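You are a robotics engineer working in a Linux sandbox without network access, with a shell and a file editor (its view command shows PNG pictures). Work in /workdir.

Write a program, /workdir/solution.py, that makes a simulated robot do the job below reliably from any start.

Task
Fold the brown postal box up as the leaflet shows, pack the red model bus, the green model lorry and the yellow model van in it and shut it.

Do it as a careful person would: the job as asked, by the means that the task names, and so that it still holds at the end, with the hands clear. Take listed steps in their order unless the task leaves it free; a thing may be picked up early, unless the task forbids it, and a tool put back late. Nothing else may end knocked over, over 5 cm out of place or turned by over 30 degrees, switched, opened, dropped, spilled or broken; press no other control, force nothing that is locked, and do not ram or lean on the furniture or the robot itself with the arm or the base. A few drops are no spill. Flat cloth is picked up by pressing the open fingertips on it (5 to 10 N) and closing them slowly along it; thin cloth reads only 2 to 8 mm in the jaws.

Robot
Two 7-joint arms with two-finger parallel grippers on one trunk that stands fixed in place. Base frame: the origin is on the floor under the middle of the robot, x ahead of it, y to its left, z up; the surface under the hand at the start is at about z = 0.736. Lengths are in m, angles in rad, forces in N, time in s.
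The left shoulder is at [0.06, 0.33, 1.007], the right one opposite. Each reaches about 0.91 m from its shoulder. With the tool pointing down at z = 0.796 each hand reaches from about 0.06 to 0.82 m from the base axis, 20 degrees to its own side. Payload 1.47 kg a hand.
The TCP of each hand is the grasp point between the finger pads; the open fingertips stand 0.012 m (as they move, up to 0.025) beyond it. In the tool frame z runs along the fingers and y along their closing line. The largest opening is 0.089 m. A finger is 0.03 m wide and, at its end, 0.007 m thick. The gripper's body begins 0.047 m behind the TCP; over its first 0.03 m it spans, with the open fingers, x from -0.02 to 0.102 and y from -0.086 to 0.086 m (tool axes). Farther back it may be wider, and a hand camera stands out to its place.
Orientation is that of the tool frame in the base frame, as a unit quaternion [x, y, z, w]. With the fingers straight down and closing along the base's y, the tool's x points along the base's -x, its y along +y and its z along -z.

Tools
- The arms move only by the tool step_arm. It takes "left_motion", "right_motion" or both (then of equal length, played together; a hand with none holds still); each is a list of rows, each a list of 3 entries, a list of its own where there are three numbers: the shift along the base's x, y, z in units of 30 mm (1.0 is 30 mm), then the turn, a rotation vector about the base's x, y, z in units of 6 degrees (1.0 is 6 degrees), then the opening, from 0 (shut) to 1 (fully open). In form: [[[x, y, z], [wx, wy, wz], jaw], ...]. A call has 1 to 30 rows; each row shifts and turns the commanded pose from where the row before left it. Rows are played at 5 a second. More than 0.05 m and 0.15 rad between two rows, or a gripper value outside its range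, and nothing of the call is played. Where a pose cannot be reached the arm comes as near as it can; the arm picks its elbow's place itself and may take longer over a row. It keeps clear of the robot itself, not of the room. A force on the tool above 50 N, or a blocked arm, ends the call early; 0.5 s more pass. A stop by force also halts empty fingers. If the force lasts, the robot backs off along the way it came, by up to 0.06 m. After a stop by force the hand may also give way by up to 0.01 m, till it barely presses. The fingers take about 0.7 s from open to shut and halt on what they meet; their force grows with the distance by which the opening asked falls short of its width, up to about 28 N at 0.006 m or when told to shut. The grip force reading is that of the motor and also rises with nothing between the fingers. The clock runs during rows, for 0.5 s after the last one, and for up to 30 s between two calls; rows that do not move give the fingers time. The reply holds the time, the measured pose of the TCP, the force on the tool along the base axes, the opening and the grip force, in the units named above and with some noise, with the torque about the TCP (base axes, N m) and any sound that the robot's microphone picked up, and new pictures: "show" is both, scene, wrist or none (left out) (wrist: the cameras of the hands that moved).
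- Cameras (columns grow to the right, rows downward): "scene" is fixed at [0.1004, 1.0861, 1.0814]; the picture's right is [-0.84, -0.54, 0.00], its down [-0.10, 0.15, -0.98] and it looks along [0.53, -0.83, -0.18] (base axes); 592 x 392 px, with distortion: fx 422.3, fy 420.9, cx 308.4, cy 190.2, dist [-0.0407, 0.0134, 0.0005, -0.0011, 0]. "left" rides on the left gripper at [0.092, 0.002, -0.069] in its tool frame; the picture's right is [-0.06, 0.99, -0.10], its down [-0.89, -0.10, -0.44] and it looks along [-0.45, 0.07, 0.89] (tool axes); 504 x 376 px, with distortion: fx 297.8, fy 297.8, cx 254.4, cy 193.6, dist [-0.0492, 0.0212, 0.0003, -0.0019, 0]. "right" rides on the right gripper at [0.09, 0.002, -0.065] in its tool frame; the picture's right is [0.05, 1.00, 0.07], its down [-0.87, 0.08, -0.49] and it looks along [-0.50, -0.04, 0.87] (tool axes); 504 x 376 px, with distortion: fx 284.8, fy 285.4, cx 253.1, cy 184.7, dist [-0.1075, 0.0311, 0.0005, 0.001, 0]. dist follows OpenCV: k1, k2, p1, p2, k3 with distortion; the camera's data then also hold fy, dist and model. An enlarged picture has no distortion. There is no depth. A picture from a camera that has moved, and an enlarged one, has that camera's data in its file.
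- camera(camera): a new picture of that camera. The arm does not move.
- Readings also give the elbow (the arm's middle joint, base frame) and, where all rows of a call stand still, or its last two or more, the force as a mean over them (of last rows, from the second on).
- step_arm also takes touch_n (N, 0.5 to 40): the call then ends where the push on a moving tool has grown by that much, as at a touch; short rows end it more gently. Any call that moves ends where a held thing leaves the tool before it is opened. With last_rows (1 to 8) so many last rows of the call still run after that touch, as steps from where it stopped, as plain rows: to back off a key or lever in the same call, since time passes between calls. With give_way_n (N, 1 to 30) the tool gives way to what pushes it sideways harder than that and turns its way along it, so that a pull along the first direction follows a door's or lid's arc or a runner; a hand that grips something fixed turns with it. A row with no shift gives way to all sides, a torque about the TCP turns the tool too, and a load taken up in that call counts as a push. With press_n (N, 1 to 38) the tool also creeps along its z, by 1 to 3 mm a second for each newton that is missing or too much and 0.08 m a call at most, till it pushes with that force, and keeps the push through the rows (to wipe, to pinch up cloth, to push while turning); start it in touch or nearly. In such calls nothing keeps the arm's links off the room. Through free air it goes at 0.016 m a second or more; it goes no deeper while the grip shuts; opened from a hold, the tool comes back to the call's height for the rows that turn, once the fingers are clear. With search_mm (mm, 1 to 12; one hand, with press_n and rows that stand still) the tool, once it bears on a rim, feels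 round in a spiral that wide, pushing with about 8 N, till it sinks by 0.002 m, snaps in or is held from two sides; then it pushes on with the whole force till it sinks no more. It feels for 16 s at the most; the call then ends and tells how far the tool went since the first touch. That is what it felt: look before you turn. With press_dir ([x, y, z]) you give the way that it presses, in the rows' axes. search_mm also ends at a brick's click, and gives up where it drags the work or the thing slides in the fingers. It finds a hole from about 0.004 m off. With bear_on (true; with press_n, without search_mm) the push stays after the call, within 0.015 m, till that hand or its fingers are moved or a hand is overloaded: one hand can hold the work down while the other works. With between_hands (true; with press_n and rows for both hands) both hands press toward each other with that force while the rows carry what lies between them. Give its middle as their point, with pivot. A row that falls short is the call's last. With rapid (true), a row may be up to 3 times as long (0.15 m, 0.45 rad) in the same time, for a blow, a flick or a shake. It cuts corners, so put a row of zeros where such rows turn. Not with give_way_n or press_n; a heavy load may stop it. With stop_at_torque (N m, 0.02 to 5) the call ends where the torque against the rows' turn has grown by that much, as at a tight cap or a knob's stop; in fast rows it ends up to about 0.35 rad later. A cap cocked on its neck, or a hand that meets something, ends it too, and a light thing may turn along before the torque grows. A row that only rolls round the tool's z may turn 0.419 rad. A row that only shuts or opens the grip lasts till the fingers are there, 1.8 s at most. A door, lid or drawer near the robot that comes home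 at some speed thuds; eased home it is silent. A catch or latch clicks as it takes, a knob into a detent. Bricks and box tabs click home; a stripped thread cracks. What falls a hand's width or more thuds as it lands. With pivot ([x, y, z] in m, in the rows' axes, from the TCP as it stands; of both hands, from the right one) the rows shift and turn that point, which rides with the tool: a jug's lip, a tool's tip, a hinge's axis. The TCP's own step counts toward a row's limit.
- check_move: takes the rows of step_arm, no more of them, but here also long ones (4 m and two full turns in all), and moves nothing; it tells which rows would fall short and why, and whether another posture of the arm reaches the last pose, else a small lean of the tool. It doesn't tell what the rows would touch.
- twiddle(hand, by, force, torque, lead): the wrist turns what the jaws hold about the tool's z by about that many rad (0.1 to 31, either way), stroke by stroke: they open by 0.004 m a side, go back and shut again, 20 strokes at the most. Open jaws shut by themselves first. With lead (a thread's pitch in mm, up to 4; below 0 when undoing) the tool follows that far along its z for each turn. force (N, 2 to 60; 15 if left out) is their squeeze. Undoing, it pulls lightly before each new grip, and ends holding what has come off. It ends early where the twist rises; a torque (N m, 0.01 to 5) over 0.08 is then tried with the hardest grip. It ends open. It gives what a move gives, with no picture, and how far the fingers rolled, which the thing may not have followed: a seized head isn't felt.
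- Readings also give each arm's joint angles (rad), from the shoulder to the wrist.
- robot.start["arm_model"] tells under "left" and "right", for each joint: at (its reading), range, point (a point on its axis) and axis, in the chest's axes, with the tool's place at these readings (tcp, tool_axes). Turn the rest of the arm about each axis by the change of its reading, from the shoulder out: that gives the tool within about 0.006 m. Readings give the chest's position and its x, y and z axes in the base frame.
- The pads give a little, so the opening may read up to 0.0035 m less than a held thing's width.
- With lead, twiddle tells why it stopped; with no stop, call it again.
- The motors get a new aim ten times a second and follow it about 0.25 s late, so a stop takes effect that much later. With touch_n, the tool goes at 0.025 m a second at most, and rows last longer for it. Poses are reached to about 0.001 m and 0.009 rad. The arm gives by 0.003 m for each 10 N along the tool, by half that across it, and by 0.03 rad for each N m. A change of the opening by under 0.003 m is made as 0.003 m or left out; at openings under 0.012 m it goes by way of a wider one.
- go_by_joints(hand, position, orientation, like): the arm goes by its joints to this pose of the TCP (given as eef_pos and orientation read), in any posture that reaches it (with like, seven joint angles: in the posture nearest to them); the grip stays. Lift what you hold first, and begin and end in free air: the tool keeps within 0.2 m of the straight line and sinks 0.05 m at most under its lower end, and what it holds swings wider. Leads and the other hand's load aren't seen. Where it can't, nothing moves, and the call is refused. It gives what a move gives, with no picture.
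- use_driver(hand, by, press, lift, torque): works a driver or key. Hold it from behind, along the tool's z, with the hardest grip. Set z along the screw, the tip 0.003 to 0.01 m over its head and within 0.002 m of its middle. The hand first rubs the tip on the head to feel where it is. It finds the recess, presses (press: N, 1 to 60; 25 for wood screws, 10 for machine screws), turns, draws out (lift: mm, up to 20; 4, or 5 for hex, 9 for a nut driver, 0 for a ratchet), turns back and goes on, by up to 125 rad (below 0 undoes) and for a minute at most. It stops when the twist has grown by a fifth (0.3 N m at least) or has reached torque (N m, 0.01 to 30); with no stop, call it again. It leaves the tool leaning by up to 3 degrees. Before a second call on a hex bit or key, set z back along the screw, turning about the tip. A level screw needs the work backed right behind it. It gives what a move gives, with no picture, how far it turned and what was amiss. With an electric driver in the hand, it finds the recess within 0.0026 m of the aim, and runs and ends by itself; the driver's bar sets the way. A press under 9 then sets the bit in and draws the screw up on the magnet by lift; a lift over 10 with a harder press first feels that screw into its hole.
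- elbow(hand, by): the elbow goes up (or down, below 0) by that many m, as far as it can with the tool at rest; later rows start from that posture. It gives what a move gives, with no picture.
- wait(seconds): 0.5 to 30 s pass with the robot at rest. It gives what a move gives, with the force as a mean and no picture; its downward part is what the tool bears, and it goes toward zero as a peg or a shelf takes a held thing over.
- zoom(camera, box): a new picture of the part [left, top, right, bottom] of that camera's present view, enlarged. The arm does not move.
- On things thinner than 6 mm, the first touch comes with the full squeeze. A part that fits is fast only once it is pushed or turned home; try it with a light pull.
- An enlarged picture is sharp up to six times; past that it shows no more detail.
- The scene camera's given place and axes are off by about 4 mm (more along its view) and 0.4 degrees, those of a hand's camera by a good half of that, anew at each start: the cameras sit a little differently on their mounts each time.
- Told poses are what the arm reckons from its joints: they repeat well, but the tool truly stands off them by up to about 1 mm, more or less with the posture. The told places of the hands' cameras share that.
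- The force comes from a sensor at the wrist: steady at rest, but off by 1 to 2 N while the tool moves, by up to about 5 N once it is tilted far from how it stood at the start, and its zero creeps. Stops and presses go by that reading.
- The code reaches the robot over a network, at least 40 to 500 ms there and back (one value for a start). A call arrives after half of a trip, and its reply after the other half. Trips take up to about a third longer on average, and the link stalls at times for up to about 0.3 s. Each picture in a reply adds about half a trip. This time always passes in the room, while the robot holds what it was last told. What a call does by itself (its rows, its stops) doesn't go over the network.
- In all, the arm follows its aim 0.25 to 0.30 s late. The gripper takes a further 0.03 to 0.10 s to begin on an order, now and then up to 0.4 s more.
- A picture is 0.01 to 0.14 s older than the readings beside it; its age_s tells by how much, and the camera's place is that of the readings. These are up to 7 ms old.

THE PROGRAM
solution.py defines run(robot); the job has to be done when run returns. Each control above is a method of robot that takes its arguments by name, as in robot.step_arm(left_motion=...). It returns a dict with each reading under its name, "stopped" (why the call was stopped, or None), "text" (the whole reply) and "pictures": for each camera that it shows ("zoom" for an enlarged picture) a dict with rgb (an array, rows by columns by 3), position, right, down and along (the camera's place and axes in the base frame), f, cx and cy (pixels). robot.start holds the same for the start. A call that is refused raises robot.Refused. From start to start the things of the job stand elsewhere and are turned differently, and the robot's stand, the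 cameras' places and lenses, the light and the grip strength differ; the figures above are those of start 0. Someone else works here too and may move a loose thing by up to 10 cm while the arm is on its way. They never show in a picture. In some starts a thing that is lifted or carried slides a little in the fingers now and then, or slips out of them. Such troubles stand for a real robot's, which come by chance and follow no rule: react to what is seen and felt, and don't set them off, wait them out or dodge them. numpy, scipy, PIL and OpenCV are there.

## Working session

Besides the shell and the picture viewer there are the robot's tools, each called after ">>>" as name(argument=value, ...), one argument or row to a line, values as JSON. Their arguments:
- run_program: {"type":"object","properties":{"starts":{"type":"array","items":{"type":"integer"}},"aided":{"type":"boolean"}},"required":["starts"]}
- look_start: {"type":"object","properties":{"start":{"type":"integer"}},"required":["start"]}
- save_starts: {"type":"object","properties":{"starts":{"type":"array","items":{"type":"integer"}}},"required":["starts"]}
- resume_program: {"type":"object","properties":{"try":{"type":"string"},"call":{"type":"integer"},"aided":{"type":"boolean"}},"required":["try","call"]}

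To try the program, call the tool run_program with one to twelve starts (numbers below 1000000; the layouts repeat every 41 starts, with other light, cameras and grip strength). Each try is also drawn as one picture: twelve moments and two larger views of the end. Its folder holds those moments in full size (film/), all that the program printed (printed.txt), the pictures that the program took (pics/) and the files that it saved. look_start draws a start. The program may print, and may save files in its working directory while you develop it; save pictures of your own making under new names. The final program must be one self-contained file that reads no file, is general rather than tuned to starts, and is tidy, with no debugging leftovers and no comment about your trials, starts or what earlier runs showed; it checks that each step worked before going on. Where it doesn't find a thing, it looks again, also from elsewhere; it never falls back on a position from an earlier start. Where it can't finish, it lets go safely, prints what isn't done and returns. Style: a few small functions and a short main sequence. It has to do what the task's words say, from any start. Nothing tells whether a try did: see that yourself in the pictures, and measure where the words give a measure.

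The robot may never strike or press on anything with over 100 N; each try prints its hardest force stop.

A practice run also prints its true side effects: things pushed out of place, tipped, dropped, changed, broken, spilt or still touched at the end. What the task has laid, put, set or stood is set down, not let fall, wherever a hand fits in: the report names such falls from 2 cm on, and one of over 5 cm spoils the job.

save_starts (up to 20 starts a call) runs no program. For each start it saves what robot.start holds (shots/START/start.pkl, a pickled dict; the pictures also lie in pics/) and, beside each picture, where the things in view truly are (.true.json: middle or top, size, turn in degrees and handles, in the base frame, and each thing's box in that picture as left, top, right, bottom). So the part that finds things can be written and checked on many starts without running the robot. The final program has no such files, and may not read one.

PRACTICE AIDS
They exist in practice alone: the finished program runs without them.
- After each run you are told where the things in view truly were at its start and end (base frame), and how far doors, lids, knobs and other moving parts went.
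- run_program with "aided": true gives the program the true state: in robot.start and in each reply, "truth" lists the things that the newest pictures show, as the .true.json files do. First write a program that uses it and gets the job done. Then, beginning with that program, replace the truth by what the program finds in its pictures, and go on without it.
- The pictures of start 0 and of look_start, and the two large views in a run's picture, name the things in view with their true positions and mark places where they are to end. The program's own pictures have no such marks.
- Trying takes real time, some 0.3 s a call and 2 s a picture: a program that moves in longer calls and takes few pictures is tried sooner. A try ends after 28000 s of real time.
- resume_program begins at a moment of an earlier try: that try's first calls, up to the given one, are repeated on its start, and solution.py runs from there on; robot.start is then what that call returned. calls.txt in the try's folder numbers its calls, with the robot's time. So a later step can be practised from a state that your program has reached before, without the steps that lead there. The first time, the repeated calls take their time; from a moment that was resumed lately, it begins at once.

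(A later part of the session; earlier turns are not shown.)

View /workdir/tmp/ver.png

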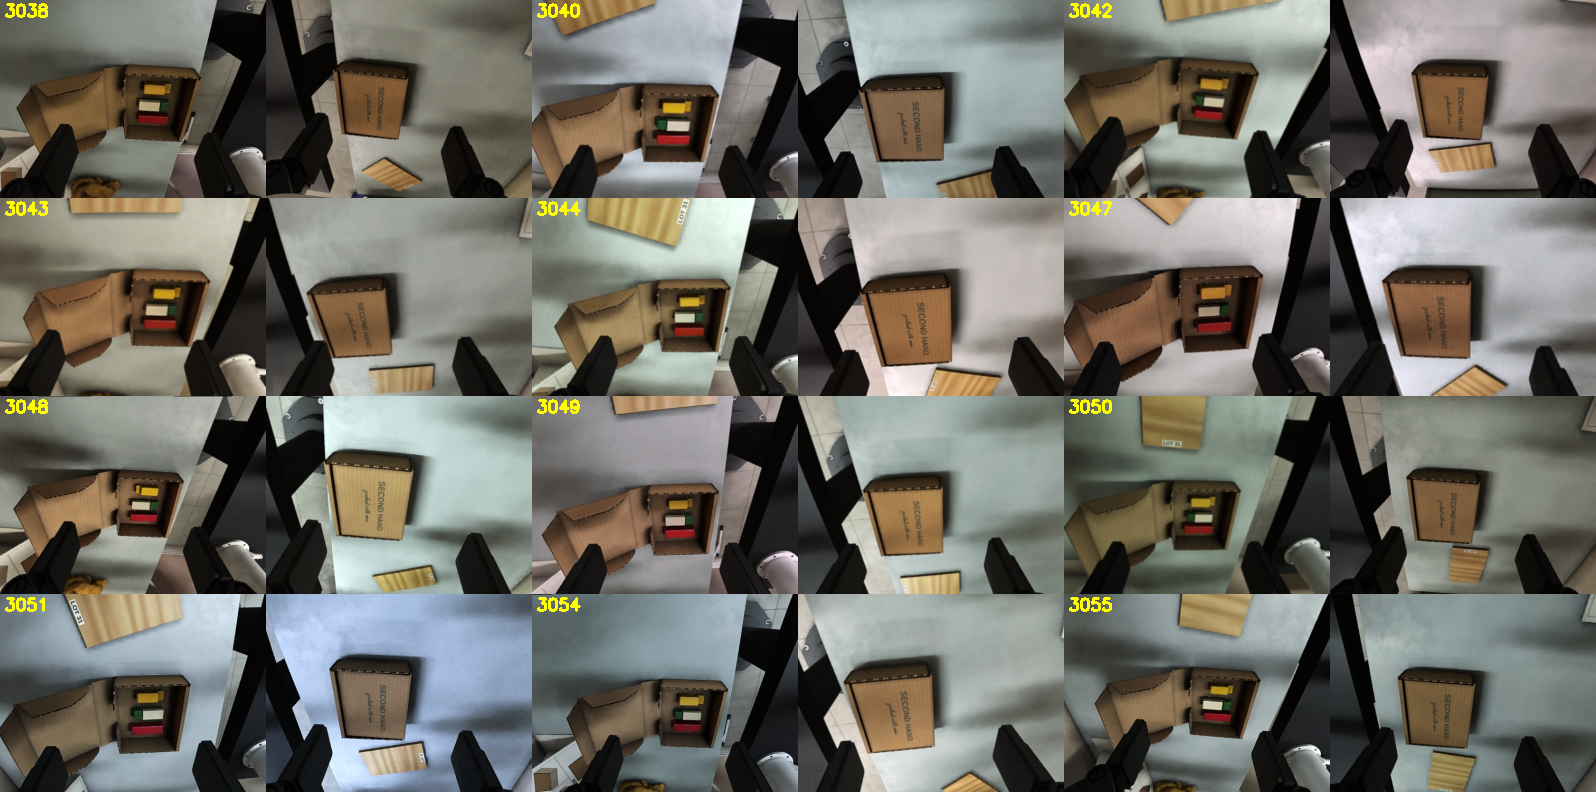

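```bash
cd /workdir; cat > tmp/rs.py <<'EOF'
import sys,glob,cv2,numpy as np
P=sorted(glob.glob(f'/workdir/runs/{sys.argv[1]}/pics/*_right.png'))[int(sys.argv[2]):int(sys.argv[3])]
T=[]
for p in P:
    t=cv2.resize(cv2.imread(p),(266,198),interpolation=cv2.INTER_AREA); cv2.putText(t,p.split('/')[-1][:3],(4,16),0,.55,(0,255,255),2); T.append(t)
while len(T)%5: T.append(T[0]*0)
cv2.imwrite('/workdir/tmp/a.png',np.vstack([np.hstack(T[i:i+5]) for i in range(0,len(T),5)]))
EOF
python3 tmp/rs.py 063_start3051 -17 -2
```

```text
(no output)
```

View /workdir/tmp/a.png

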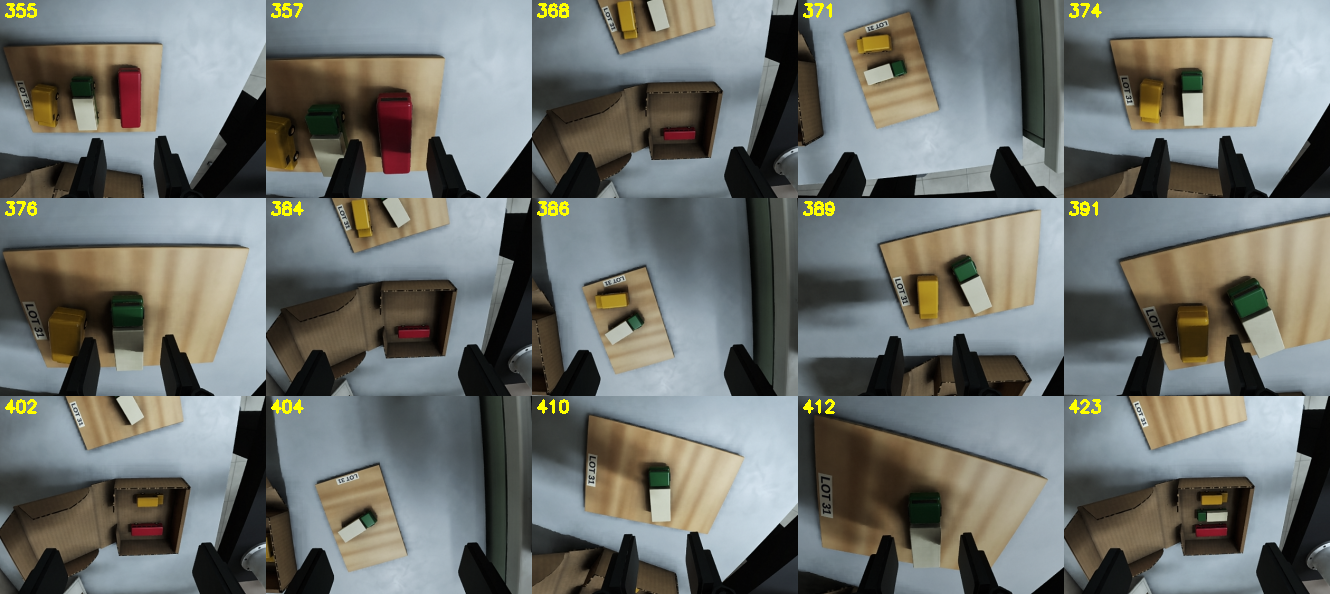

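>>> run_program(
  starts=[3057,3059,3060,3061,3062,3064,3067,3068,3070,3071,3072,3073],
)

```text
start 3057: the program ran to its end; ended at 972 s after 409 calls; force stops 0; side effects: none; picture: runs/064_start3057/film.png
truly, at the start (base frame, m): brown postal box middle [0.481, 0.114, 0.747], turned -127.0 degrees; red model bus middle [0.428, -0.262, 0.766], turned 105.0 degrees; brown postal box inside top [0.482, 0.113, 0.748], turned -127.0 degrees; green model lorry middle [0.347, -0.279, 0.764], turned -50.0 degrees; yellow model van middle [0.468, -0.201, 0.766], turned 65.0 degrees; brown postal box right front ear middle [0.336, 0.084, 0.747], turned to -0.0 degrees (shut 90.0, open 0.0); brown postal box right side middle [0.413, 0.025, 0.747], turned to -0.0 degrees (shut 90.0, open 0.0); model board middle [0.423, -0.249, 0.75], turned 122.0 degrees; brown postal box front wall middle [0.404, 0.173, 0.747], turned to -0.0 degrees (shut 90.0, open 0.0); brown postal box wall top middle [0.381, 0.19, 0.747], turned to -0.0 degrees (shut 90.0, open 0.0); brown postal box inner wall middle [0.358, 0.208, 0.747], turned to -0.0 degrees (shut 90.0, open 0.0); brown postal box right back ear middle [0.49, -0.034, 0.747], turned to 0.0 degrees (shut 90.0, open 0.0); light tent light switch middle [0.437, -0.576, 0.848], turned to -10.0 degrees (shut -10.0, open 10.0); brown postal box back wall middle [0.558, 0.055, 0.747], turned to -0.0 degrees (shut 90.0, open 0.0); brown postal box left front ear middle [0.471, 0.262, 0.747], turned to -0.0 degrees (shut 90.0, open 0.0); brown postal box left side middle [0.549, 0.203, 0.747], turned to -0.0 degrees (shut 90.0, open 0.0)
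truly, at the end (base frame, m): brown postal box right lid wing middle [0.374, 0.03, 0.776], turned to 100.4 degrees (shut 90.0, open 0.0); brown postal box left lid wing middle [0.375, 0.188, 0.776], turned to 98.3 degrees (shut 90.0, open 0.0); brown postal box right side middle [0.372, 0.022, 0.772], turned to 89.4 degrees (shut 90.0, open 0.0); brown postal box left side middle [0.373, 0.195, 0.772], turned to 89.9 degrees (shut 90.0, open 0.0); brown postal box lid middle [0.377, 0.108, 0.795], turned to 92.3 degrees (shut 90.0, open 0.0); brown postal box back wall middle [0.444, 0.108, 0.772], turned to 89.8 degrees (shut 90.0, open 0.0); brown postal box wall top middle [0.304, 0.109, 0.798], turned to 85.7 degrees (shut 90.0, open 0.0); brown postal box lid flap middle [0.311, 0.109, 0.772], turned to 87.9 degrees (shut 90.0, open 0.0); brown postal box inner wall middle [0.307, 0.109, 0.773], turned to 93.5 degrees (shut 90.0, open 0.0); brown postal box front wall middle [0.3, 0.109, 0.772], turned to 89.4 degrees (shut 90.0, open 0.0); model board middle [0.423, -0.249, 0.75], turned 122.0 degrees; small yellow t-shirt middle [0.602, 0.556, 0.775], its own corners (two of the hem, then the upper outer ends) [[0.548, 0.54, 0.747], [0.561, 0.603, 0.746], [0.585, 0.651, 0.746], [0.646, 0.537, 0.746]], the middle of its top edge [0.591, 0.607, 0.778], 21% lying open
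truly, parts that move: brown postal box right front ear turns from 90 (shut) to 0 (open) degrees: -0 at the start, -44.3 to 159.3 on the way, 89.6 at the end; brown postal box right side turns from 90 (shut) to 0 (open) degrees: -0 at the start, -0 to 150.8 on the way, 89.4 at the end; brown postal box front wall turns from 90 (shut) to 0 (open) degrees: -0 at the start, -0 to 90.6 on the way, 89.4 at the end; brown postal box wall top turns from 90 (shut) to 0 (open) degrees: -0 at the start, -1.8 to 87 on the way, 85.7 at the end; brown postal box inner wall turns from 90 (shut) to 0 (open) degrees: -0 at the start, -0 to 144.8 on the way, 93.5 at the end; brown postal box right back ear turns from 90 (shut) to 0 (open) degrees: 0 at the start, -44.3 to 158.9 on the way, 89.6 at the end; light tent light switch turns from -10 (shut) to 10 (open) degrees: -10 at the start, -10 to -10 on the way, -10 at the end; brown postal box back wall turns from 90 (shut) to 0 (open) degrees: -0 at the start, -0.8 to 90.5 on the way, 89.8 at the end

start 3059: the program ran to its end; ended at 889 s after 380 calls; force stops 0; side effects: none; picture: runs/064_start3059/film.png
truly, at the start (base frame, m): brown postal box middle [0.473, 0.108, 0.745], turned -86.0 degrees; red model bus middle [0.425, -0.256, 0.762], turned -88.0 degrees; brown postal box inside top [0.475, 0.108, 0.747], turned -86.0 degrees; green model lorry middle [0.426, -0.19, 0.763], turned 180.0 degrees; yellow model van middle [0.444, -0.317, 0.763], turned -180.0 degrees; model board middle [0.432, -0.26, 0.748], turned 0.0 degrees; brown postal box front wall middle [0.376, 0.101, 0.745], turned to -0.0 degrees (shut 90.0, open 0.0); brown postal box wall top middle [0.347, 0.099, 0.745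], turned to -0.0 degrees (shut 90.0, open 0.0); brown postal box inner wall middle [0.319, 0.097, 0.745], turned to -0.0 degrees (shut 90.0, open 0.0); brown postal box right front ear middle [0.384, -0.011, 0.745], turned to -0.0 degrees (shut 90.0, open 0.0); brown postal box right side middle [0.481, -0.004, 0.745], turned to -0.0 degrees (shut 90.0, open 0.0); brown postal box left front ear middle [0.368, 0.213, 0.745], turned to -0.0 degrees (shut 90.0, open 0.0); brown postal box left side middle [0.465, 0.22, 0.745], turned to -0.0 degrees (shut 90.0, open 0.0); brown postal box back wall middle [0.57, 0.115, 0.745], turned to -0.0 degrees (shut 90.0, open 0.0); brown postal box right back ear middle [0.578, 0.003, 0.745], turned to 0.0 degrees (shut 90.0, open 0.0); brown postal box left back ear middle [0.562, 0.227, 0.745], turned to 0.0 degrees (shut 90.0, open 0.0)
truly, at the end (base frame, m): brown postal box right lid wing middle [0.388, 0.034, 0.774], turned to 97.1 degrees (shut 90.0, open 0.0); brown postal box left lid wing middle [0.388, 0.193, 0.774], turned to 98.1 degrees (shut 90.0, open 0.0); brown postal box left side middle [0.385, 0.201, 0.771], turned to 89.6 degrees (shut 90.0, open 0.0); brown postal box right side middle [0.385, 0.027, 0.771], turned to 89.5 degrees (shut 90.0, open 0.0); brown postal box lid middle [0.39, 0.114, 0.793], turned to 92.5 degrees (shut 90.0, open 0.0); brown postal box back wall middle [0.457, 0.114, 0.771], turned to 89.9 degrees (shut 90.0, open 0.0); brown postal box wall top middle [0.316, 0.114, 0.796], turned to 86.7 degrees (shut 90.0, open 0.0); brown postal box inner wall middle [0.32, 0.114, 0.771], turned to 92.5 degrees (shut 90.0, open 0.0); brown postal box lid flap middle [0.324, 0.114,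 0.769], turned to 87.7 degrees (shut 90.0, open 0.0); brown postal box front wall middle [0.313, 0.114, 0.771], turned to 89.4 degrees (shut 90.0, open 0.0); model board middle [0.432, -0.26, 0.748], turned 0.0 degrees; small yellow t-shirt middle [0.569, 0.539, 0.773], its own corners (two of the hem, then the upper outer ends) [[0.516, 0.519, 0.745], [0.525, 0.582, 0.745], [0.545, 0.633, 0.745], [0.615, 0.524, 0.745]], the middle of its top edge [0.554, 0.589, 0.777], 21% lying open
truly, parts that move: brown postal box front wall turns from 90 (shut) to 0 (open) degrees: -0 at the start, -0 to 90.6 on the way, 89.4 at the end; brown postal box wall top turns from 90 (shut) to 0 (open) degrees: -0 at the start, -0.8 to 87.9 on the way, 86.7 at the end; brown postal box inner wall turns from 90 (shut) to 0 (open) degrees: -0 at the start, -0 to 137.3 on the way, 92.5 at the end; brown postal box right front ear turns from 90 (shut) to 0 (open) degrees: -0 at the start, -35.2 to 158.5 on the way, 89.6 at the end; brown postal box right side turns from 90 (shut) to 0 (open) degrees: -0 at the start, -0 to 148.5 on the way, 89.5 at the end; brown postal box left front ear turns from 90 (shut) to 0 (open) degrees: -0 at the start, -37.9 to 158 on the way, 89.6 at the end; brown postal box left side turns from 90 (shut) to 0 (open) degrees: -0 at the start, -0 to 149.2 on the way, 89.6 at the end; brown postal box back wall turns from 90 (shut) to 0 (open) degrees: -0 at the start, -0.5 to 90.5 on the way, 89.9 at the end

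start 3060: the program ran to its end; ended at 951 s after 434 calls; force stops 0; side effects: none; picture: runs/064_start3060/film.png
truly, at the start (base frame, m): brown postal box middle [0.467, 0.098, 0.747], turned 22.0 degrees; red model bus middle [0.386, -0.175, 0.765], turned -114.0 degrees; brown postal box inside top [0.466, 0.1, 0.748], turned 22.0 degrees; green model lorry middle [0.469, -0.214, 0.765], turned 125.0 degrees; yellow model van middle [0.34, -0.154, 0.764], turned -130.0 degrees; model board middle [0.408, -0.183, 0.75], turned 55.0 degrees; brown postal box left side middle [0.363, 0.056, 0.747], turned to -0.0 degrees (shut 90.0, open 0.0); brown postal box left back ear middle [0.327, 0.145, 0.747], turned to 0.0 degrees (shut 90.0, open 0.0); brown postal box back wall middle [0.43, 0.188, 0.747], turned to -0.0 degrees (shut 90.0, open 0.0); brown postal box left front ear middle [0.401, -0.035, 0.747], turned to -0.0 degrees (shut 90.0, open 0.0); brown postal box front wall middle [0.504, 0.008, 0.747], turned to -0.0 degrees (shut 90.0, open 0.0); brown postal box left lid wing middle [0.3, 0.238, 0.747], turned to 0.0 degrees (shut 90.0, open 0.0); brown postal box wall top middle [0.515, -0.018, 0.747], turned to -0.0 degrees (shut 90.0, open 0.0); brown postal box lid middle [0.395, 0.273, 0.747], turned to 0.0 degrees (shut 90.0, open 0.0); brown postal box right side middle [0.571, 0.141, 0.747], turned to -0.0 degrees (shut 90.0, open 0.0); brown postal box inner wall middle [0.526, -0.045, 0.747], turned to -0.0 degrees (shut 90.0, open 0.0)
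truly, at the end (base frame, m): brown postal box left lid wing middle [0.354, 0.172, 0.778], turned to 97.9 degrees (shut 90.0, open 0.0); brown postal box right lid wing middle [0.354, 0.014, 0.778], turned to 98.5 degrees (shut 90.0, open 0.0); brown postal box left side middle [0.35, 0.18, 0.773], turned to 89.5 degrees (shut 90.0, open 0.0); brown postal box right side middle [0.35, 0.006, 0.773], turned to 89.5 degrees (shut 90.0, open 0.0); brown postal box lid middle [0.357, 0.093, 0.797], turned to 93.3 degrees (shut 90.0, open 0.0); brown postal box back wall middle [0.423, 0.093, 0.773], turned to 87.6 degrees (shut 90.0, open 0.0); brown postal box wall top middle [0.281, 0.093, 0.798], turned to 87.1 degrees (shut 90.0, open 0.0); brown postal box lid flap middle [0.29, 0.093, 0.775], turned to 86.5 degrees (shut 90.0, open 0.0); brown postal box inner wall middle [0.285, 0.093, 0.773], turned to 92.1 degrees (shut 90.0, open 0.0); brown postal box front wall middle [0.278, 0.093, 0.773], turned to 89.4 degrees (shut 90.0, open 0.0); model board middle [0.409, -0.184, 0.75], turned 55.0 degrees
truly, parts that move: brown postal box left side turns from 90 (shut) to 0 (open) degrees: -0 at the start, -0 to 149.4 on the way, 89.5 at the end; brown postal box left back ear turns from 90 (shut) to 0 (open) degrees: 0 at the start, -38.3 to 159.2 on the way, 89.4 at the end; brown postal box back wall turns from 90 (shut) to 0 (open) degrees: -0 at the start, -0.1 to 90.5 on the way, 87.6 at the end; brown postal box left front ear turns from 90 (shut) to 0 (open) degrees: -0 at the start, -38.4 to 157.9 on the way, 89.6 at the end; brown postal box front wall turns from 90 (shut) to 0 (open) degrees: -0 at the start, -0 to 90.6 on the way, 89.4 at the end;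 brown postal box left lid wing turns from 90 (shut) to 0 (open) degrees: 0 at the start, 0 to 167.3 on the way, 97.9 at the end; brown postal box wall top turns from 90 (shut) to 0 (open) degrees: -0 at the start, -0.7 to 88.6 on the way, 87.1 at the end; brown postal box lid turns from 90 (shut) to 0 (open) degrees: 0 at the start, 0 to 93.3 on the way, 93.3 at the end

start 3061: the program ran to its end; ended at 1073 s after 411 calls; force stops 0; side effects: none; picture: runs/064_start3061/film.png
truly, at the start (base frame, m): brown postal box middle [0.502, 0.291, 0.748], turned -126.0 degrees; red model bus middle [0.316, -0.098, 0.765], turned -93.0 degrees; brown postal box inside top [0.504, 0.29, 0.749], turned -126.0 degrees; green model lorry middle [0.383, -0.073, 0.766], turned 119.0 degrees; yellow model van middle [0.438, -0.108, 0.765], turned -99.0 degrees; brown postal box front wall middle [0.424, 0.348, 0.748], turned to -0.0 degrees (shut 90.0, open 0.0); model board middle [0.386, -0.09, 0.75], turned 90.0 degrees; brown postal box right side middle [0.436, 0.2, 0.748], turned to -0.0 degrees (shut 90.0, open 0.0); brown postal box wall top middle [0.4, 0.365, 0.748], turned to -0.0 degrees (shut 90.0, open 0.0); brown postal box right front ear middle [0.358, 0.257, 0.748], turned to -0.0 degrees (shut 90.0, open 0.0); brown postal box inner wall middle [0.377, 0.381, 0.748], turned to -0.0 degrees (shut 90.0, open 0.0); brown postal box back wall middle [0.581, 0.233, 0.748], turned to -0.0 degrees (shut 90.0, open 0.0); brown postal box left side middle [0.568, 0.381, 0.748], turned to -0.0 degrees (shut 90.0, open 0.0); brown postal box left front ear middle [0.489, 0.438, 0.748], turned to -0.0 degrees (shut 90.0, open 0.0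); brown postal box right back ear middle [0.515, 0.143, 0.748], turned to 0.0 degrees (shut 90.0, open 0.0); brown postal box left back ear middle [0.646, 0.324, 0.748], turned to 0.0 degrees (shut 90.0, open 0.0)
truly, at the end (base frame, m): brown postal box left lid wing middle [0.417, 0.216, 0.778], turned to 98.6 degrees (shut 90.0, open 0.0); brown postal box right lid wing middle [0.416, 0.057, 0.778], turned to 98.6 degrees (shut 90.0, open 0.0); brown postal box left side middle [0.413, 0.223, 0.773], turned to 89.5 degrees (shut 90.0, open 0.0); brown postal box right side middle [0.412, 0.05, 0.773], turned to 89.5 degrees (shut 90.0, open 0.0); brown postal box lid middle [0.42, 0.136, 0.797], turned to 93.4 degrees (shut 90.0, open 0.0); brown postal box back wall middle [0.485, 0.136, 0.773], turned to 87.6 degrees (shut 90.0, open 0.0); brown postal box wall top middle [0.344, 0.137, 0.799], turned to 86.2 degrees (shut 90.0, open 0.0); brown postal box lid flap middle [0.352, 0.137, 0.775], turned to 86.3 degrees (shut 90.0, open 0.0); brown postal box inner wall middle [0.348, 0.137, 0.774], turned to 93.0 degrees (shut 90.0, open 0.0); model board middle [0.387, -0.09, 0.75], turned 90.0 degrees; brown postal box front wall middle [0.341, 0.137, 0.773], turned to 89.4 degrees (shut 90.0, open 0.0)
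truly, parts that move: brown postal box front wall turns from 90 (shut) to 0 (open) degrees: -0 at the start, -0 to 90.6 on the way, 89.4 at the end; brown postal box right side turns from 90 (shut) to 0 (open) degrees: -0 at the start, -0 to 152.2 on the way, 89.5 at the end; brown postal box wall top turns from 90 (shut) to 0 (open) degrees: -0 at the start, -0.4 to 87.2 on the way, 86.2 at the end; brown postal box right front ear turns from 90 (shut) to 0 (open) degrees: -0 at the start, -49.7 to 159.1 on the way, 89.6 at the end; brown postal box inner wall turns from 90 (shut) to 0 (open) degrees: -0 at the start, -0 to 137.5 on the way, 93 at the end; brown postal box back wall turns from 90 (shut) to 0 (open) degrees: -0 at the start, -0.2 to 90.5 on the way, 87.6 at the end; brown postal box left side turns from 90 (shut) to 0 (open) degrees: -0 at the start, -0 to 146.8 on the way, 89.5 at the end; brown postal box left front ear turns from 90 (shut) to 0 (open) degrees: -0 at the start, -27.9 to 160.1 on the way, 89.6 at the end
A step was broken off: the lorry is not in the grip.

start 3062: the program ran to its end; ended at 947 s after 397 calls; force stops 0; side effects: none; picture: runs/064_start3062/film.png
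truly, at the start (base frame, m): brown postal box middle [0.407, 0.159, 0.735], turned -28.0 degrees; red model bus middle [0.469, -0.164, 0.753], turned 74.0 degrees; brown postal box inside top [0.408, 0.161, 0.736], turned -28.0 degrees; green model lorry middle [0.441, -0.098, 0.754], turned 85.0 degrees; yellow model van middle [0.378, -0.084, 0.754], turned -69.0 degrees; brown postal box right side middle [0.507, 0.107, 0.735], turned to -0.0 degrees (shut 90.0, open 0.0); brown postal box front wall middle [0.362, 0.073, 0.735], turned to -0.0 degrees (shut 90.0, open 0.0); brown postal box back wall middle [0.452, 0.245, 0.735], turned to -0.0 degrees (shut 90.0, open 0.0); brown postal box right front ear middle [0.461, 0.021, 0.735], turned to -0.0 degrees (shut 90.0, open 0.0); brown postal box right back ear middle [0.551, 0.193, 0.735], turned to 0.0 degrees (shut 90.0, open 0.0); brown postal box wall top middle [0.349, 0.048, 0.735], turned to -0.0 degrees (shut 90.0, open 0.0); brown postal box left side middle [0.308, 0.211, 0.735], turned to -0.0 degrees (shut 90.0, open 0.0); brown postal box inner wall middle [0.335, 0.022, 0.735], turned to -0.0 degrees (shut 90.0, open 0.0); brown postal box left front ear middle [0.263, 0.125, 0.735], turned to -0.0 degrees (shut 90.0, open 0.0); brown postal box left back ear middle [0.353, 0.297, 0.735], turned to 0.0 degrees (shut 90.0, open 0.0); brown postal box lid middle [0.495, 0.327, 0.735], turned to 0.0 degrees (shut 90.0, open 0.0)
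truly, at the end (base frame, m): brown postal box right lid wing middle [0.39, 0.036, 0.766], turned to 98.1 degrees (shut 90.0, open 0.0); brown postal box left lid wing middle [0.39, 0.194, 0.767], turned to 100.7 degrees (shut 90.0, open 0.0); brown postal box right side middle [0.386, 0.029, 0.761], turned to 89.4 degrees (shut 90.0, open 0.0); brown postal box left side middle [0.386, 0.202, 0.761], turned to 89.4 degrees (shut 90.0, open 0.0); brown postal box lid middle [0.393, 0.116, 0.785], turned to 92.8 degrees (shut 90.0, open 0.0); brown postal box back wall middle [0.459, 0.115, 0.761], turned to 87.6 degrees (shut 90.0, open 0.0); brown postal box wall top middle [0.317, 0.116, 0.786], turned to 86.8 degrees (shut 90.0, open 0.0); brown postal box lid flap middle [0.326, 0.116, 0.764], turned to 86.9 degrees (shut 90.0, open 0.0); model board middle [0.428, -0.119, 0.738], turned -110.0 degrees; brown postal box inner wall middle [0.321, 0.116, 0.761], turned to 92.4 degrees (shut 90.0, open 0.0); brown postal box front wall middle [0.314, 0.116, 0.761], turned to 89.4 degrees (shut 90.0, open 0.0)
truly, parts that move: brown postal box right side turns from 90 (shut) to 0 (open) degrees: -0 at the start, -0 to 149.9 on the way, 89.4 at the end; brown postal box front wall turns from 90 (shut) to 0 (open) degrees: -0 at the start, -0 to 90.6 on the way, 89.4 at the end; brown postal box back wall turns from 90 (shut) to 0 (open) degrees: -0 at the start, -0.1 to 90.5 on the way, 87.6 at the end; brown postal box right front ear turns from 90 (shut) to 0 (open) degrees: -0 at the start, -40.8 to 158.8 on the way, 89.6 at the end; brown postal box right back ear turns from 90 (shut) to 0 (open) degrees: 0 at the start, -40.7 to 159.3 on the way, 89.4 at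 the end; brown postal box wall top turns from 90 (shut) to 0 (open) degrees: -0 at the start, -0 to 88.1 on the way, 86.8 at the end; brown postal box left side turns from 90 (shut) to 0 (open) degrees: -0 at the start, -0 to 146.9 on the way, 89.4 at the end; brown postal box inner wall turns from 90 (shut) to 0 (open) degrees: -0 at the start, -0 to 140.8 on the way, 92.4 at the end

start 3064: the program ran to its end; ended at 928 s after 406 calls; force stops 0; side effects: none; picture: runs/064_start3064/film.png
truly, at the start (base frame, m): brown postal box middle [0.459, 0.19, 0.747], turned -122.0 degrees; red model bus middle [0.4, -0.073, 0.765], turned -143.0 degrees; brown postal box inside top [0.461, 0.189, 0.748], turned -122.0 degrees; green model lorry middle [0.381, -0.13, 0.764], turned -178.0 degrees; yellow model van middle [0.383, -0.185, 0.765], turned -17.0 degrees; brown postal box left back ear middle [0.6, 0.234, 0.747], turned to 0.0 degrees (shut 90.0, open 0.0); brown postal box left side middle [0.518, 0.285, 0.747], turned to -0.0 degrees (shut 90.0, open 0.0); brown postal box back wall middle [0.542, 0.139, 0.747], turned to -0.0 degrees (shut 90.0, open 0.0); brown postal box left lid wing middle [0.676, 0.175, 0.747], turned to 0.0 degrees (shut 90.0, open 0.0); model board middle [0.404, -0.121, 0.749], turned 2.0 degrees; brown postal box lid middle [0.62, 0.09, 0.747], turned to 0.0 degrees (shut 90.0, open 0.0); brown postal box left front ear middle [0.435, 0.336, 0.747], turned to -0.0 degrees (shut 90.0, open 0.0); brown postal box front wall middle [0.376, 0.241, 0.747], turned to -0.0 degrees (shut 90.0, open 0.0); brown postal box right back ear middle [0.483, 0.043, 0.747], turned to 0.0 degrees (shut 90.0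, open 0.0); brown postal box right side middle [0.4, 0.094, 0.747], turned to -0.0 degrees (shut 90.0, open 0.0); brown postal box wall top middle [0.352, 0.256, 0.747], turned to -0.0 degrees (shut 90.0, open 0.0)
truly, at the end (base frame, m): brown postal box right lid wing middle [0.42, 0.058, 0.777], turned to 96.3 degrees (shut 90.0, open 0.0); brown postal box left lid wing middle [0.419, 0.217, 0.777], turned to 98.4 degrees (shut 90.0, open 0.0); brown postal box right side middle [0.416, 0.051, 0.772], turned to 89.6 degrees (shut 90.0, open 0.0); brown postal box left side middle [0.415, 0.224, 0.772], turned to 90.0 degrees (shut 90.0, open 0.0); brown postal box lid middle [0.422, 0.138, 0.796], turned to 93.7 degrees (shut 90.0, open 0.0); brown postal box back wall middle [0.488, 0.138, 0.772], turned to 87.6 degrees (shut 90.0, open 0.0); brown postal box wall top middle [0.347, 0.138, 0.798], turned to 86.6 degrees (shut 90.0, open 0.0); brown postal box lid flap middle [0.355, 0.138, 0.774], turned to 86.0 degrees (shut 90.0, open 0.0); brown postal box inner wall middle [0.351, 0.138, 0.773], turned to 92.6 degrees (shut 90.0, open 0.0); brown postal box front wall middle [0.344, 0.138, 0.772], turned to 89.4 degrees (shut 90.0, open 0.0); model board middle [0.404, -0.122, 0.749], turned 2.0 degrees
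truly, parts that move: brown postal box left back ear turns from 90 (shut) to 0 (open) degrees: 0 at the start, -27.9 to 159.6 on the way, 89.5 at the end; brown postal box left side turns from 90 (shut) to 0 (open) degrees: -0 at the start, -0 to 146.7 on the way, 90 at the end; brown postal box back wall turns from 90 (shut) to 0 (open) degrees: -0 at the start, -0.1 to 90.5 on the way, 87.6 at the end; brown postal box left lid wing turns from 90 (shut) to 0 (open) degrees: 0 at the start, 0 to 168.4 on the way, 98.4 at the end; brown postal box lid turns from 90 (shut) to 0 (open) degrees: 0 at the start, -0.5 to 93.7 on the way, 93.7 at the end; brown postal box left front ear turns from 90 (shut) to 0 (open) degrees: -0 at the start, -27.9 to 160.5 on the way, 89.6 at the end; brown postal box front wall turns from 90 (shut) to 0 (open) degrees: -0 at the start, -0 to 90.6 on the way, 89.4 at the end; brown postal box right back ear turns from 90 (shut) to 0 (open) degrees: 0 at the start, -36.6 to 159.9 on the way, 89.4 at the end

start 3067: the program ran to its end; ended at 916 s after 421 calls; force stops 0; side effects: none; picture: runs/064_start3067/film.png
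truly, at the start (base frame, m): brown postal box middle [0.466, 0.03, 0.745], turned -64.0 degrees; red model bus middle [0.445, -0.317, 0.763], turned -79.0 degrees; brown postal box inside top [0.468, 0.031, 0.746], turned -64.0 degrees; green model lorry middle [0.495, -0.357, 0.764], turned -110.0 degrees; yellow model van middle [0.38, -0.276, 0.763], turned 96.0 degrees; light tent light switch middle [0.463, -0.549, 0.847], turned to -10.0 degrees (shut -10.0, open 10.0); brown postal box front wall middle [0.379, -0.013, 0.745], turned to -0.0 degrees (shut 90.0, open 0.0); model board middle [0.44, -0.314, 0.747], turned -123.0 degrees; brown postal box wall top middle [0.353, -0.025, 0.745], turned to -0.0 degrees (shut 90.0, open 0.0); brown postal box left front ear middle [0.33, 0.088, 0.745], turned to -0.0 degrees (shut 90.0, open 0.0); brown postal box inner wall middle [0.327, -0.038, 0.745], turned to -0.0 degrees (shut 90.0, open 0.0); brown postal box left side middle [0.417, 0.131, 0.745], turned to -0.0 degrees (shut 90.0, open 0.0); brown postal box right front ear middle [0.428, -0.113, 0.745], turned to -0.0 degrees (shut 90.0, open 0.0); brown postal box right side middle [0.515, -0.071, 0.745], turned to -0.0 degrees (shut 90.0, open 0.0); brown postal box back wall middle [0.554, 0.073, 0.745], turned to -0.0 degrees (shut 90.0, open 0.0); brown postal box left back ear middle [0.504, 0.173, 0.745], turned to 0.0 degrees (shut 90.0, open 0.0)
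truly, at the end (base frame, m): brown postal box left lid wing middle [0.376, 0.186, 0.776], turned to 97.2 degrees (shut 90.0, open 0.0); brown postal box right lid wing middle [0.375, 0.027, 0.776], turned to 97.2 degrees (shut 90.0, open 0.0); brown postal box left side middle [0.372, 0.193, 0.77], turned to 89.5 degrees (shut 90.0, open 0.0); brown postal box right side middle [0.371, 0.02, 0.77], turned to 89.5 degrees (shut 90.0, open 0.0); brown postal box lid middle [0.378, 0.107, 0.795], turned to 93.2 degrees (shut 90.0, open 0.0); brown postal box back wall middle [0.444, 0.106, 0.77], turned to 87.6 degrees (shut 90.0, open 0.0); brown postal box wall top middle [0.303, 0.107, 0.796], turned to 86.2 degrees (shut 90.0, open 0.0); brown postal box lid flap middle [0.311, 0.107, 0.773], turned to 86.5 degrees (shut 90.0, open 0.0); brown postal box inner wall middle [0.307, 0.107, 0.771], turned to 93.0 degrees (shut 90.0, open 0.0); brown postal box front wall middle [0.3, 0.107, 0.77], turned to 89.4 degrees (shut 90.0, open 0.0); model board middle [0.44, -0.314, 0.747], turned -123.0 degrees; small yellow t-shirt middle [0.639, 0.493, 0.773], its own corners (two of the hem, then the upper outer ends) [[0.584, 0.481, 0.745], [0.602, 0.543, 0.745], [0.63, 0.589, 0.744], [0.682, 0.471, 0.744]], the middle of its top edge [0.632, 0.545, 0.776], 21% lying open
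truly, parts that move: light tent light switch turns from -10 (shut) to 10 (open) degrees: -10 at the start, -10 to -10 on the way, -10 at the end; brown postal box front wall turns from 90 (shut) to 0 (open) degrees: -0 at the start, -0 to 90.6 on the way, 89.4 at the end; brown postal box wall top turns from 90 (shut) to 0 (open) degrees: -0 at the start, -0 to 87.6 on the way, 86.2 at the end; brown postal box left front ear turns from 90 (shut) to 0 (open) degrees: -0 at the start, -40.6 to 159.1 on the way, 89.6 at the end; brown postal box inner wall turns from 90 (shut) to 0 (open) degrees: -0 at the start, -0.1 to 143 on the way, 93 at the end; brown postal box left side turns from 90 (shut) to 0 (open) degrees: -0 at the start, -0 to 149.9 on the way, 89.5 at the end; brown postal box right front ear turns from 90 (shut) to 0 (open) degrees: -0 at the start, -40.4 to 159.6 on the way, 89.6 at the end; brown postal box right side turns from 90 (shut) to 0 (open) degrees: -0 at the start, -0 to 149.8 on the way, 89.5 at the end

start 3068: the program ran to its end; ended at 1207 s after 477 calls; force stops 0; side effects: none; picture: runs/064_start3068/film.png
truly, at the start (base frame, m): brown postal box middle [0.533, 0.051, 0.735], turned 44.0 degrees; red model bus middle [0.455, -0.2, 0.755], turned -7.0 degrees; brown postal box inside top [0.531, 0.052, 0.736], turned 44.0 degrees; green model lorry middle [0.477, -0.276, 0.753], turned -154.0 degrees; yellow model van middle [0.398, -0.142, 0.755], turned -166.0 degrees; model board middle [0.446, -0.203, 0.738], turned -154.0 degrees; brown postal box left back ear middle [0.385, 0.042, 0.735], turned to 0.0 degrees (shut 90.0, open 0.0); brown postal box left side middle [0.452, -0.028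, 0.735], turned to -0.0 degrees (shut 90.0, open 0.0); brown postal box left lid wing middle [0.326, 0.118, 0.735], turned to 0.0 degrees (shut 90.0, open 0.0); brown postal box back wall middle [0.465, 0.12, 0.735], turned to -0.0 degrees (shut 90.0, open 0.0); brown postal box left front ear middle [0.521, -0.097, 0.735], turned to -0.0 degrees (shut 90.0, open 0.0); brown postal box lid middle [0.4, 0.186, 0.735], turned to 0.0 degrees (shut 90.0, open 0.0); brown postal box lid flap middle [0.339, 0.249, 0.735], turned to 0.0 degrees (shut 90.0, open 0.0); brown postal box right back ear middle [0.545, 0.198, 0.735], turned to 0.0 degrees (shut 90.0, open 0.0); brown postal box front wall middle [0.601, -0.019, 0.735], turned to -0.0 degrees (shut 90.0, open 0.0); brown postal box right lid wing middle [0.471, 0.259, 0.735], turned to 0.0 degrees (shut 90.0, open 0.0)
truly, at the end (base frame, m): brown postal box right lid wing middle [0.448, 0.06, 0.764], turned to 96.7 degrees (shut 90.0, open 0.0); brown postal box left lid wing middle [0.448, 0.219, 0.764], turned to 97.9 degrees (shut 90.0, open 0.0); brown postal box right side middle [0.445, 0.053, 0.76], turned to 89.4 degrees (shut 90.0, open 0.0); brown postal box left side middle [0.446, 0.226, 0.76], turned to 89.9 degrees (shut 90.0, open 0.0); brown postal box lid middle [0.45, 0.14, 0.783], turned to 92.2 degrees (shut 90.0, open 0.0); brown postal box back wall middle [0.517, 0.139, 0.76], turned to 89.7 degrees (shut 90.0, open 0.0); brown postal box wall top middle [0.377, 0.14, 0.786], turned to 86.3 degrees (shut 90.0, open 0.0); brown postal box lid flap middle [0.384, 0.14, 0.76], turned to 87.9 degrees (shut 90.0, open 0.0); brown postal box inner wall middle [0.38, 0.14, 0.761], turned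 to 92.9 degrees (shut 90.0, open 0.0); brown postal box front wall middle [0.373, 0.14, 0.76], turned to 89.4 degrees (shut 90.0, open 0.0); model board middle [0.447, -0.204, 0.738], turned -154.0 degrees; small yellow t-shirt middle [0.523, 0.581, 0.763], its own corners (two of the hem, then the upper outer ends) [[0.471, 0.559, 0.735], [0.477, 0.623, 0.734], [0.495, 0.674, 0.734], [0.57, 0.569, 0.734]], the middle of its top edge [0.506, 0.631, 0.766], 21% lying open; postal box leaflet middle [0.763, 0.504, 0.866], turned -83.0 degrees
truly, parts that move: brown postal box left back ear turns from 90 (shut) to 0 (open) degrees: 0 at the start, -31 to 160.7 on the way, 89.6 at the end; brown postal box left side turns from 90 (shut) to 0 (open) degrees: -0 at the start, -0 to 147.6 on the way, 89.9 at the end; brown postal box left lid wing turns from 90 (shut) to 0 (open) degrees: 0 at the start, 0 to 166.7 on the way, 97.9 at the end; brown postal box back wall turns from 90 (shut) to 0 (open) degrees: -0 at the start, -0.2 to 90.5 on the way, 89.7 at the end; brown postal box left front ear turns from 90 (shut) to 0 (open) degrees: -0 at the start, -31.1 to 159.4 on the way, 89.6 at the end; brown postal box lid turns from 90 (shut) to 0 (open) degrees: 0 at the start, -0.5 to 92.2 on the way, 92.2 at the end; brown postal box lid flap turns from 90 (shut) to 0 (open) degrees: 0 at the start, 0 to 138.3 on the way, 87.9 at the end; brown postal box right back ear turns from 90 (shut) to 0 (open) degrees: 0 at the start, -37.1 to 160.1 on the way, 89.6 at the end
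A step was broken off: something is in the way beside the lorry.

start 3070: the program ran to its end; ended at 1014 s after 430 calls; force stops 0; side effects: none; picture: runs/064_start3070/film.png
truly, at the start (base frame, m): brown postal box middle [0.586, 0.148, 0.744], turned 35.0 degrees; red model bus middle [0.6, -0.135, 0.761], turned 46.0 degrees; brown postal box inside top [0.585, 0.149, 0.745], turned 35.0 degrees; green model lorry middle [0.535, -0.179, 0.761], turned 81.0 degrees; yellow model van middle [0.66, -0.141, 0.761], turned 87.0 degrees; model board middle [0.592, -0.153, 0.746], turned -85.0 degrees; brown postal box left front ear middle [0.549, 0.004, 0.744], turned to -0.0 degrees (shut 90.0, open 0.0); brown postal box left back ear middle [0.439, 0.164, 0.744], turned to 0.0 degrees (shut 90.0, open 0.0); brown postal box left side middle [0.494, 0.084, 0.744], turned to -0.0 degrees (shut 90.0, open 0.0); brown postal box left lid wing middle [0.393, 0.248, 0.744], turned to 0.0 degrees (shut 90.0, open 0.0); brown postal box back wall middle [0.53, 0.228, 0.744], turned to -0.0 degrees (shut 90.0, open 0.0); brown postal box inner wall middle [0.674, 0.021, 0.744], turned to -0.0 degrees (shut 90.0, open 0.0); brown postal box lid middle [0.478, 0.303, 0.744], turned to 0.0 degrees (shut 90.0, open 0.0); brown postal box wall top middle [0.658, 0.044, 0.744], turned to -0.0 degrees (shut 90.0, open 0.0); brown postal box front wall middle [0.641, 0.068, 0.744], turned to -0.0 degrees (shut 90.0, open 0.0); brown postal box lid flap middle [0.428, 0.375, 0.744], turned to 0.0 degrees (shut 90.0, open 0.0)
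truly, at the end (base frame, m): brown postal box left lid wing middle [0.432, 0.234, 0.773], turned to 97.2 degrees (shut 90.0, open 0.0); brown postal box right lid wing middle [0.434, 0.075, 0.773], turned to 99.6 degrees (shut 90.0, open 0.0); brown postal box left side middle [0.43, 0.241, 0.769], turned to 89.7 degrees (shut 90.0, open 0.0); brown postal box right side middle [0.431, 0.067, 0.769], turned to 89.5 degrees (shut 90.0, open 0.0); brown postal box lid middle [0.435, 0.154, 0.792], turned to 92.3 degrees (shut 90.0, open 0.0); brown postal box back wall middle [0.502, 0.155, 0.769], turned to 89.9 degrees (shut 90.0, open 0.0); brown postal box wall top middle [0.362, 0.154, 0.795], turned to 86.8 degrees (shut 90.0, open 0.0); brown postal box lid flap middle [0.369, 0.154, 0.768], turned to 87.9 degrees (shut 90.0, open 0.0); brown postal box inner wall middle [0.366, 0.154, 0.77], turned to 92.4 degrees (shut 90.0, open 0.0); brown postal box front wall middle [0.358, 0.154, 0.769], turned to 89.4 degrees (shut 90.0, open 0.0); model board middle [0.592, -0.153, 0.746], turned -85.0 degrees; small yellow t-shirt middle [0.612, 0.599, 0.772], its own corners (two of the hem, then the upper outer ends) [[0.56, 0.577, 0.744], [0.565, 0.64, 0.743], [0.583, 0.692, 0.743], [0.658, 0.587, 0.743]], the middle of its top edge [0.594, 0.649, 0.775], 21% lying open
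truly, parts that move: brown postal box left front ear turns from 90 (shut) to 0 (open) degrees: -0 at the start, -33.9 to 158.6 on the way, 89.6 at the end; brown postal box left back ear turns from 90 (shut) to 0 (open) degrees: 0 at the start, -33.8 to 159.4 on the way, 89.6 at the end; brown postal box left side turns from 90 (shut) to 0 (open) degrees: -0 at the start, -0 to 148.2 on the way, 89.7 at the end; brown postal box left lid wing turns from 90 (shut) to 0 (open) degrees: 0 at the start, 0 to 165.9 on the way, 97.2 at the end; brown postal box back wall turns from 90 (shut) to 0 (open) degrees: -0 at the start, -0.8 to 90.5 on the way, 89.9 at the end; brown postal box inner wall turns from 90 (shut) to 0 (open) degrees: -0 at the start, -1 to 144.8 on the way, 92.4 at the end; brown postal box lid turns from 90 (shut) to 0 (open) degrees: 0 at the start, -0.6 to 92.3 on the way, 92.3 at the end; brown postal box wall top turns from 90 (shut) to 0 (open) degrees: -0 at the start, -0.5 to 88.1 on the way, 86.8 at the end
A step was broken off: the lorry is not in the grip.

start 3071: the program ran to its end; ended at 957 s after 423 calls; force stops 0; side effects: none; picture: runs/064_start3071/film.png
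truly, at the start (base frame, m): brown postal box middle [0.433, 0.159, 0.749], turned -61.0 degrees; red model bus middle [0.346, -0.185, 0.768], turned 166.0 degrees; brown postal box inside top [0.434, 0.16, 0.75], turned -61.0 degrees; green model lorry middle [0.4, -0.165, 0.769], turned -62.0 degrees; yellow model van middle [0.468, -0.131, 0.768], turned -141.0 degrees; model board middle [0.412, -0.166, 0.752], turned 106.0 degrees; brown postal box left side middle [0.378, 0.257, 0.749], turned to -0.0 degrees (shut 90.0, open 0.0); brown postal box back wall middle [0.517, 0.207, 0.749], turned to -0.0 degrees (shut 90.0, open 0.0); brown postal box left back ear middle [0.462, 0.304, 0.749], turned to 0.0 degrees (shut 90.0, open 0.0); brown postal box front wall middle [0.348, 0.112, 0.749], turned to -0.0 degrees (shut 90.0, open 0.0); brown postal box left front ear middle [0.293, 0.209, 0.749], turned to -0.0 degrees (shut 90.0, open 0.0); brown postal box wall top middle [0.323, 0.098, 0.749], turned to 0.0 degrees (shut 90.0, open 0.0); brown postal box right side middle [0.487, 0.061, 0.749], turned to -0.0 degrees (shut 90.0, open 0.0); brown postal box right front ear middle [0.402, 0.014, 0.749], turned to -0.0 degrees (shut 90.0, open 0.0); brown postal box inner wall middle [0.298, 0.084, 0.749], turned to 0.0 degrees (shut 90.0, open 0.0); brown postal box right back ear middle [0.572, 0.109, 0.749], turned to 0.0 degrees (shut 90.0, open 0.0)
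truly, at the end (base frame, m): brown postal box middle [0.349, 0.091, 0.749], turned -90.0 degrees; brown postal box right back ear middle [0.418, 0.033, 0.775], turned to 89.4 degrees (shut 90.0, open 0.0); brown postal box right lid wing middle [0.354, 0.012, 0.78], turned to 98.8 degrees (shut 90.0, open 0.0); brown postal box left lid wing middle [0.353, 0.171, 0.78], turned to 97.6 degrees (shut 90.0, open 0.0); brown postal box right side middle [0.349, 0.004, 0.775], turned to 89.5 degrees (shut 90.0, open 0.0); brown postal box left side middle [0.349, 0.178, 0.775], turned to 89.9 degrees (shut 90.0, open 0.0); brown postal box lid middle [0.356, 0.091, 0.799], turned to 93.3 degrees (shut 90.0, open 0.0); brown postal box back wall middle [0.422, 0.091, 0.775], turned to 87.6 degrees (shut 90.0, open 0.0); brown postal box wall top middle [0.281, 0.091, 0.8], turned to 86.2 degrees (shut 90.0, open 0.0); brown postal box lid flap middle [0.289, 0.091, 0.777], turned to 86.4 degrees (shut 90.0, open 0.0); model board middle [0.411, -0.167, 0.752], turned 106.0 degrees; brown postal box inner wall middle [0.284, 0.091, 0.775], turned to 93.0 degrees (shut 90.0, open 0.0); brown postal box front wall middle [0.277, 0.091, 0.775], turned to 89.4 degrees (shut 90.0, open 0.0)
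truly, parts that move: brown postal box left side turns from 90 (shut) to 0 (open) degrees: -0 at the start, -0 to 148.1 on the way, 89.9 at the end; brown postal box back wall turns from 90 (shut) to 0 (open) degrees: -0 at the start, -0 to 90.5 on the way, 87.6 at the end; brown postal box left back ear turns from 90 (shut) to 0 (open) degrees: 0 at the start, -33 to 160.7 on the way, 89.5 at the end; brown postal box front wall turns from 90 (shut) to 0 (open) degrees: -0 at the start, -0 to 90.6 on the way, 89.4 at the end; brown postal box left front ear turns from 90 (shut) to 0 (open) degrees: -0 at the start, -33 to 157.3 on the way, 89.6 at the end; brown postal box wall top turns from 90 (shut) to 0 (open) degrees: 0 at the start, -0.3 to 87.4 on the way, 86.2 at the end; brown postal box right side turns from 90 (shut) to 0 (open) degrees: -0 at the start, -0 to 152.6 on the way, 89.5 at the end; brown postal box right front ear turns from 90 (shut) to 0 (open) degrees: -0 at the start, -50.9 to 161.2 on the way, 89.6 at the end
A step was broken off: the van is not in the grip.

start 3072: the program ran to its end; ended at 1015 s after 398 calls; force stops 0; side effects: none; picture: runs/064_start3072/film.png
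truly, at the start (base frame, m): brown postal box middle [0.514, 0.033, 0.734], turned -123.0 degrees; red model bus middle [0.417, -0.286, 0.752], turned 157.0 degrees; brown postal box inside top [0.516, 0.032, 0.735], turned -123.0 degrees; green model lorry middle [0.413, -0.23, 0.752], turned -166.0 degrees; yellow model van middle [0.467, -0.177, 0.753], turned -19.0 degrees; brown postal box front wall middle [0.432, 0.086, 0.734], turned to -0.0 degrees (shut 90.0, open 0.0); brown postal box wall top middle [0.408, 0.102, 0.734], turned to -0.0 degrees (shut 90.0, open 0.0); brown postal box inner wall middle [0.384, 0.117, 0.734], turned to -0.0 degrees (shut 90.0, open 0.0); brown postal box left front ear middle [0.493, 0.18, 0.734], turned to -0.0 degrees (shut 90.0, open 0.0); brown postal box left side middle [0.575, 0.128, 0.734], turned to -0.0 degrees (shut 90.0, open 0.0); brown postal box right front ear middle [0.371, -0.008, 0.734], turned to -0.0 degrees (shut 90.0, open 0.0); brown postal box right side middle [0.453, -0.061, 0.734], turned to -0.0 degrees (shut 90.0, open 0.0); brown postal box back wall middle [0.596, -0.019, 0.734], turned to -0.0 degrees (shut 90.0, open 0.0); model board middle [0.432, -0.237, 0.737], turned 146.0 degrees; brown postal box left back ear middle [0.656, 0.075, 0.734], turned to 0.0 degrees (shut 90.0, open 0.0); brown postal box right back ear middle [0.535, -0.113, 0.734], turned to 0.0 degrees (shut 90.0, open 0.0)
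truly, at the end (base frame, m): brown postal box right lid wing middle [0.395, 0.045, 0.765], turned to 97.6 degrees (shut 90.0, open 0.0); brown postal box left lid wing middle [0.396, 0.203, 0.765], turned to 98.2 degrees (shut 90.0, open 0.0); brown postal box right side middle [0.391, 0.037, 0.759], turned to 89.4 degrees (shut 90.0, open 0.0); brown postal box left side middle [0.392, 0.211, 0.759], turned to 89.7 degrees (shut 90.0, open 0.0); brown postal box lid middle [0.398, 0.124, 0.784], turned to 92.9 degrees (shut 90.0, open 0.0); brown postal box back wall middle [0.464, 0.124, 0.759], turned to 87.6 degrees (shut 90.0, open 0.0); brown postal box wall top middle [0.323, 0.125, 0.785], turned to 86.0 degrees (shut 90.0, open 0.0); brown postal box lid flap middle [0.331, 0.125, 0.763], turned to 86.8 degrees (shut 90.0, open 0.0); brown postal box inner wall middle [0.326, 0.125, 0.76], turned to 93.2 degrees (shut 90.0, open 0.0); brown postal box front wall middle [0.319, 0.125, 0.759], turned to 89.4 degrees (shut 90.0, open 0.0); model board middle [0.432, -0.237, 0.737], turned 146.0 degrees; small yellow t-shirt middle [0.51, 0.595, 0.762], its own corners (two of the hem, then the upper outer ends) [[0.458, 0.573, 0.734], [0.464, 0.636, 0.734], [0.482, 0.688, 0.733], [0.556, 0.581, 0.733]], the middle of its top edge [0.493, 0.644, 0.765], 21% lying open
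truly, parts that move: brown postal box front wall turns from 90 (shut) to 0 (open) degrees: -0 at the start, -0 to 90.6 on the way, 89.4 at the end; brown postal box wall top turns from 90 (shut) to 0 (open) degrees: -0 at the start, -1.8 to 87.1 on the way, 86 at the end; brown postal box inner wall turns from 90 (shut) to 0 (open) degrees: -0 at the start, -0 to 146.1 on the way, 93.2 at the end; brown postal box left front ear turns from 90 (shut) to 0 (open) degrees: -0 at the start, -39.7 to 160.1 on the way, 89.6 at the end; brown postal box left side turns from 90 (shut) to 0 (open) degrees: -0 at the start, -0 to 149.7 on the way, 89.7 at the end; brown postal box right front ear turns from 90 (shut) to 0 (open) degrees: -0 at the start, -39 to 158.1 on the way, 89.6 at the end; brown postal box right side turns from 90 (shut) to 0 (open) degrees: -0 at the start, -0 to 149.5 on the way, 89.4 at the end; brown postal box back wall turns from 90 (shut) to 0 (open) degrees: -0 at the start, -0.5 to 90.5 on the way, 87.6 at the end

start 3073: the program ran to its end; ended at 921 s after 404 calls; force stops 0; side effects: none; picture: runs/064_start3073/film.png
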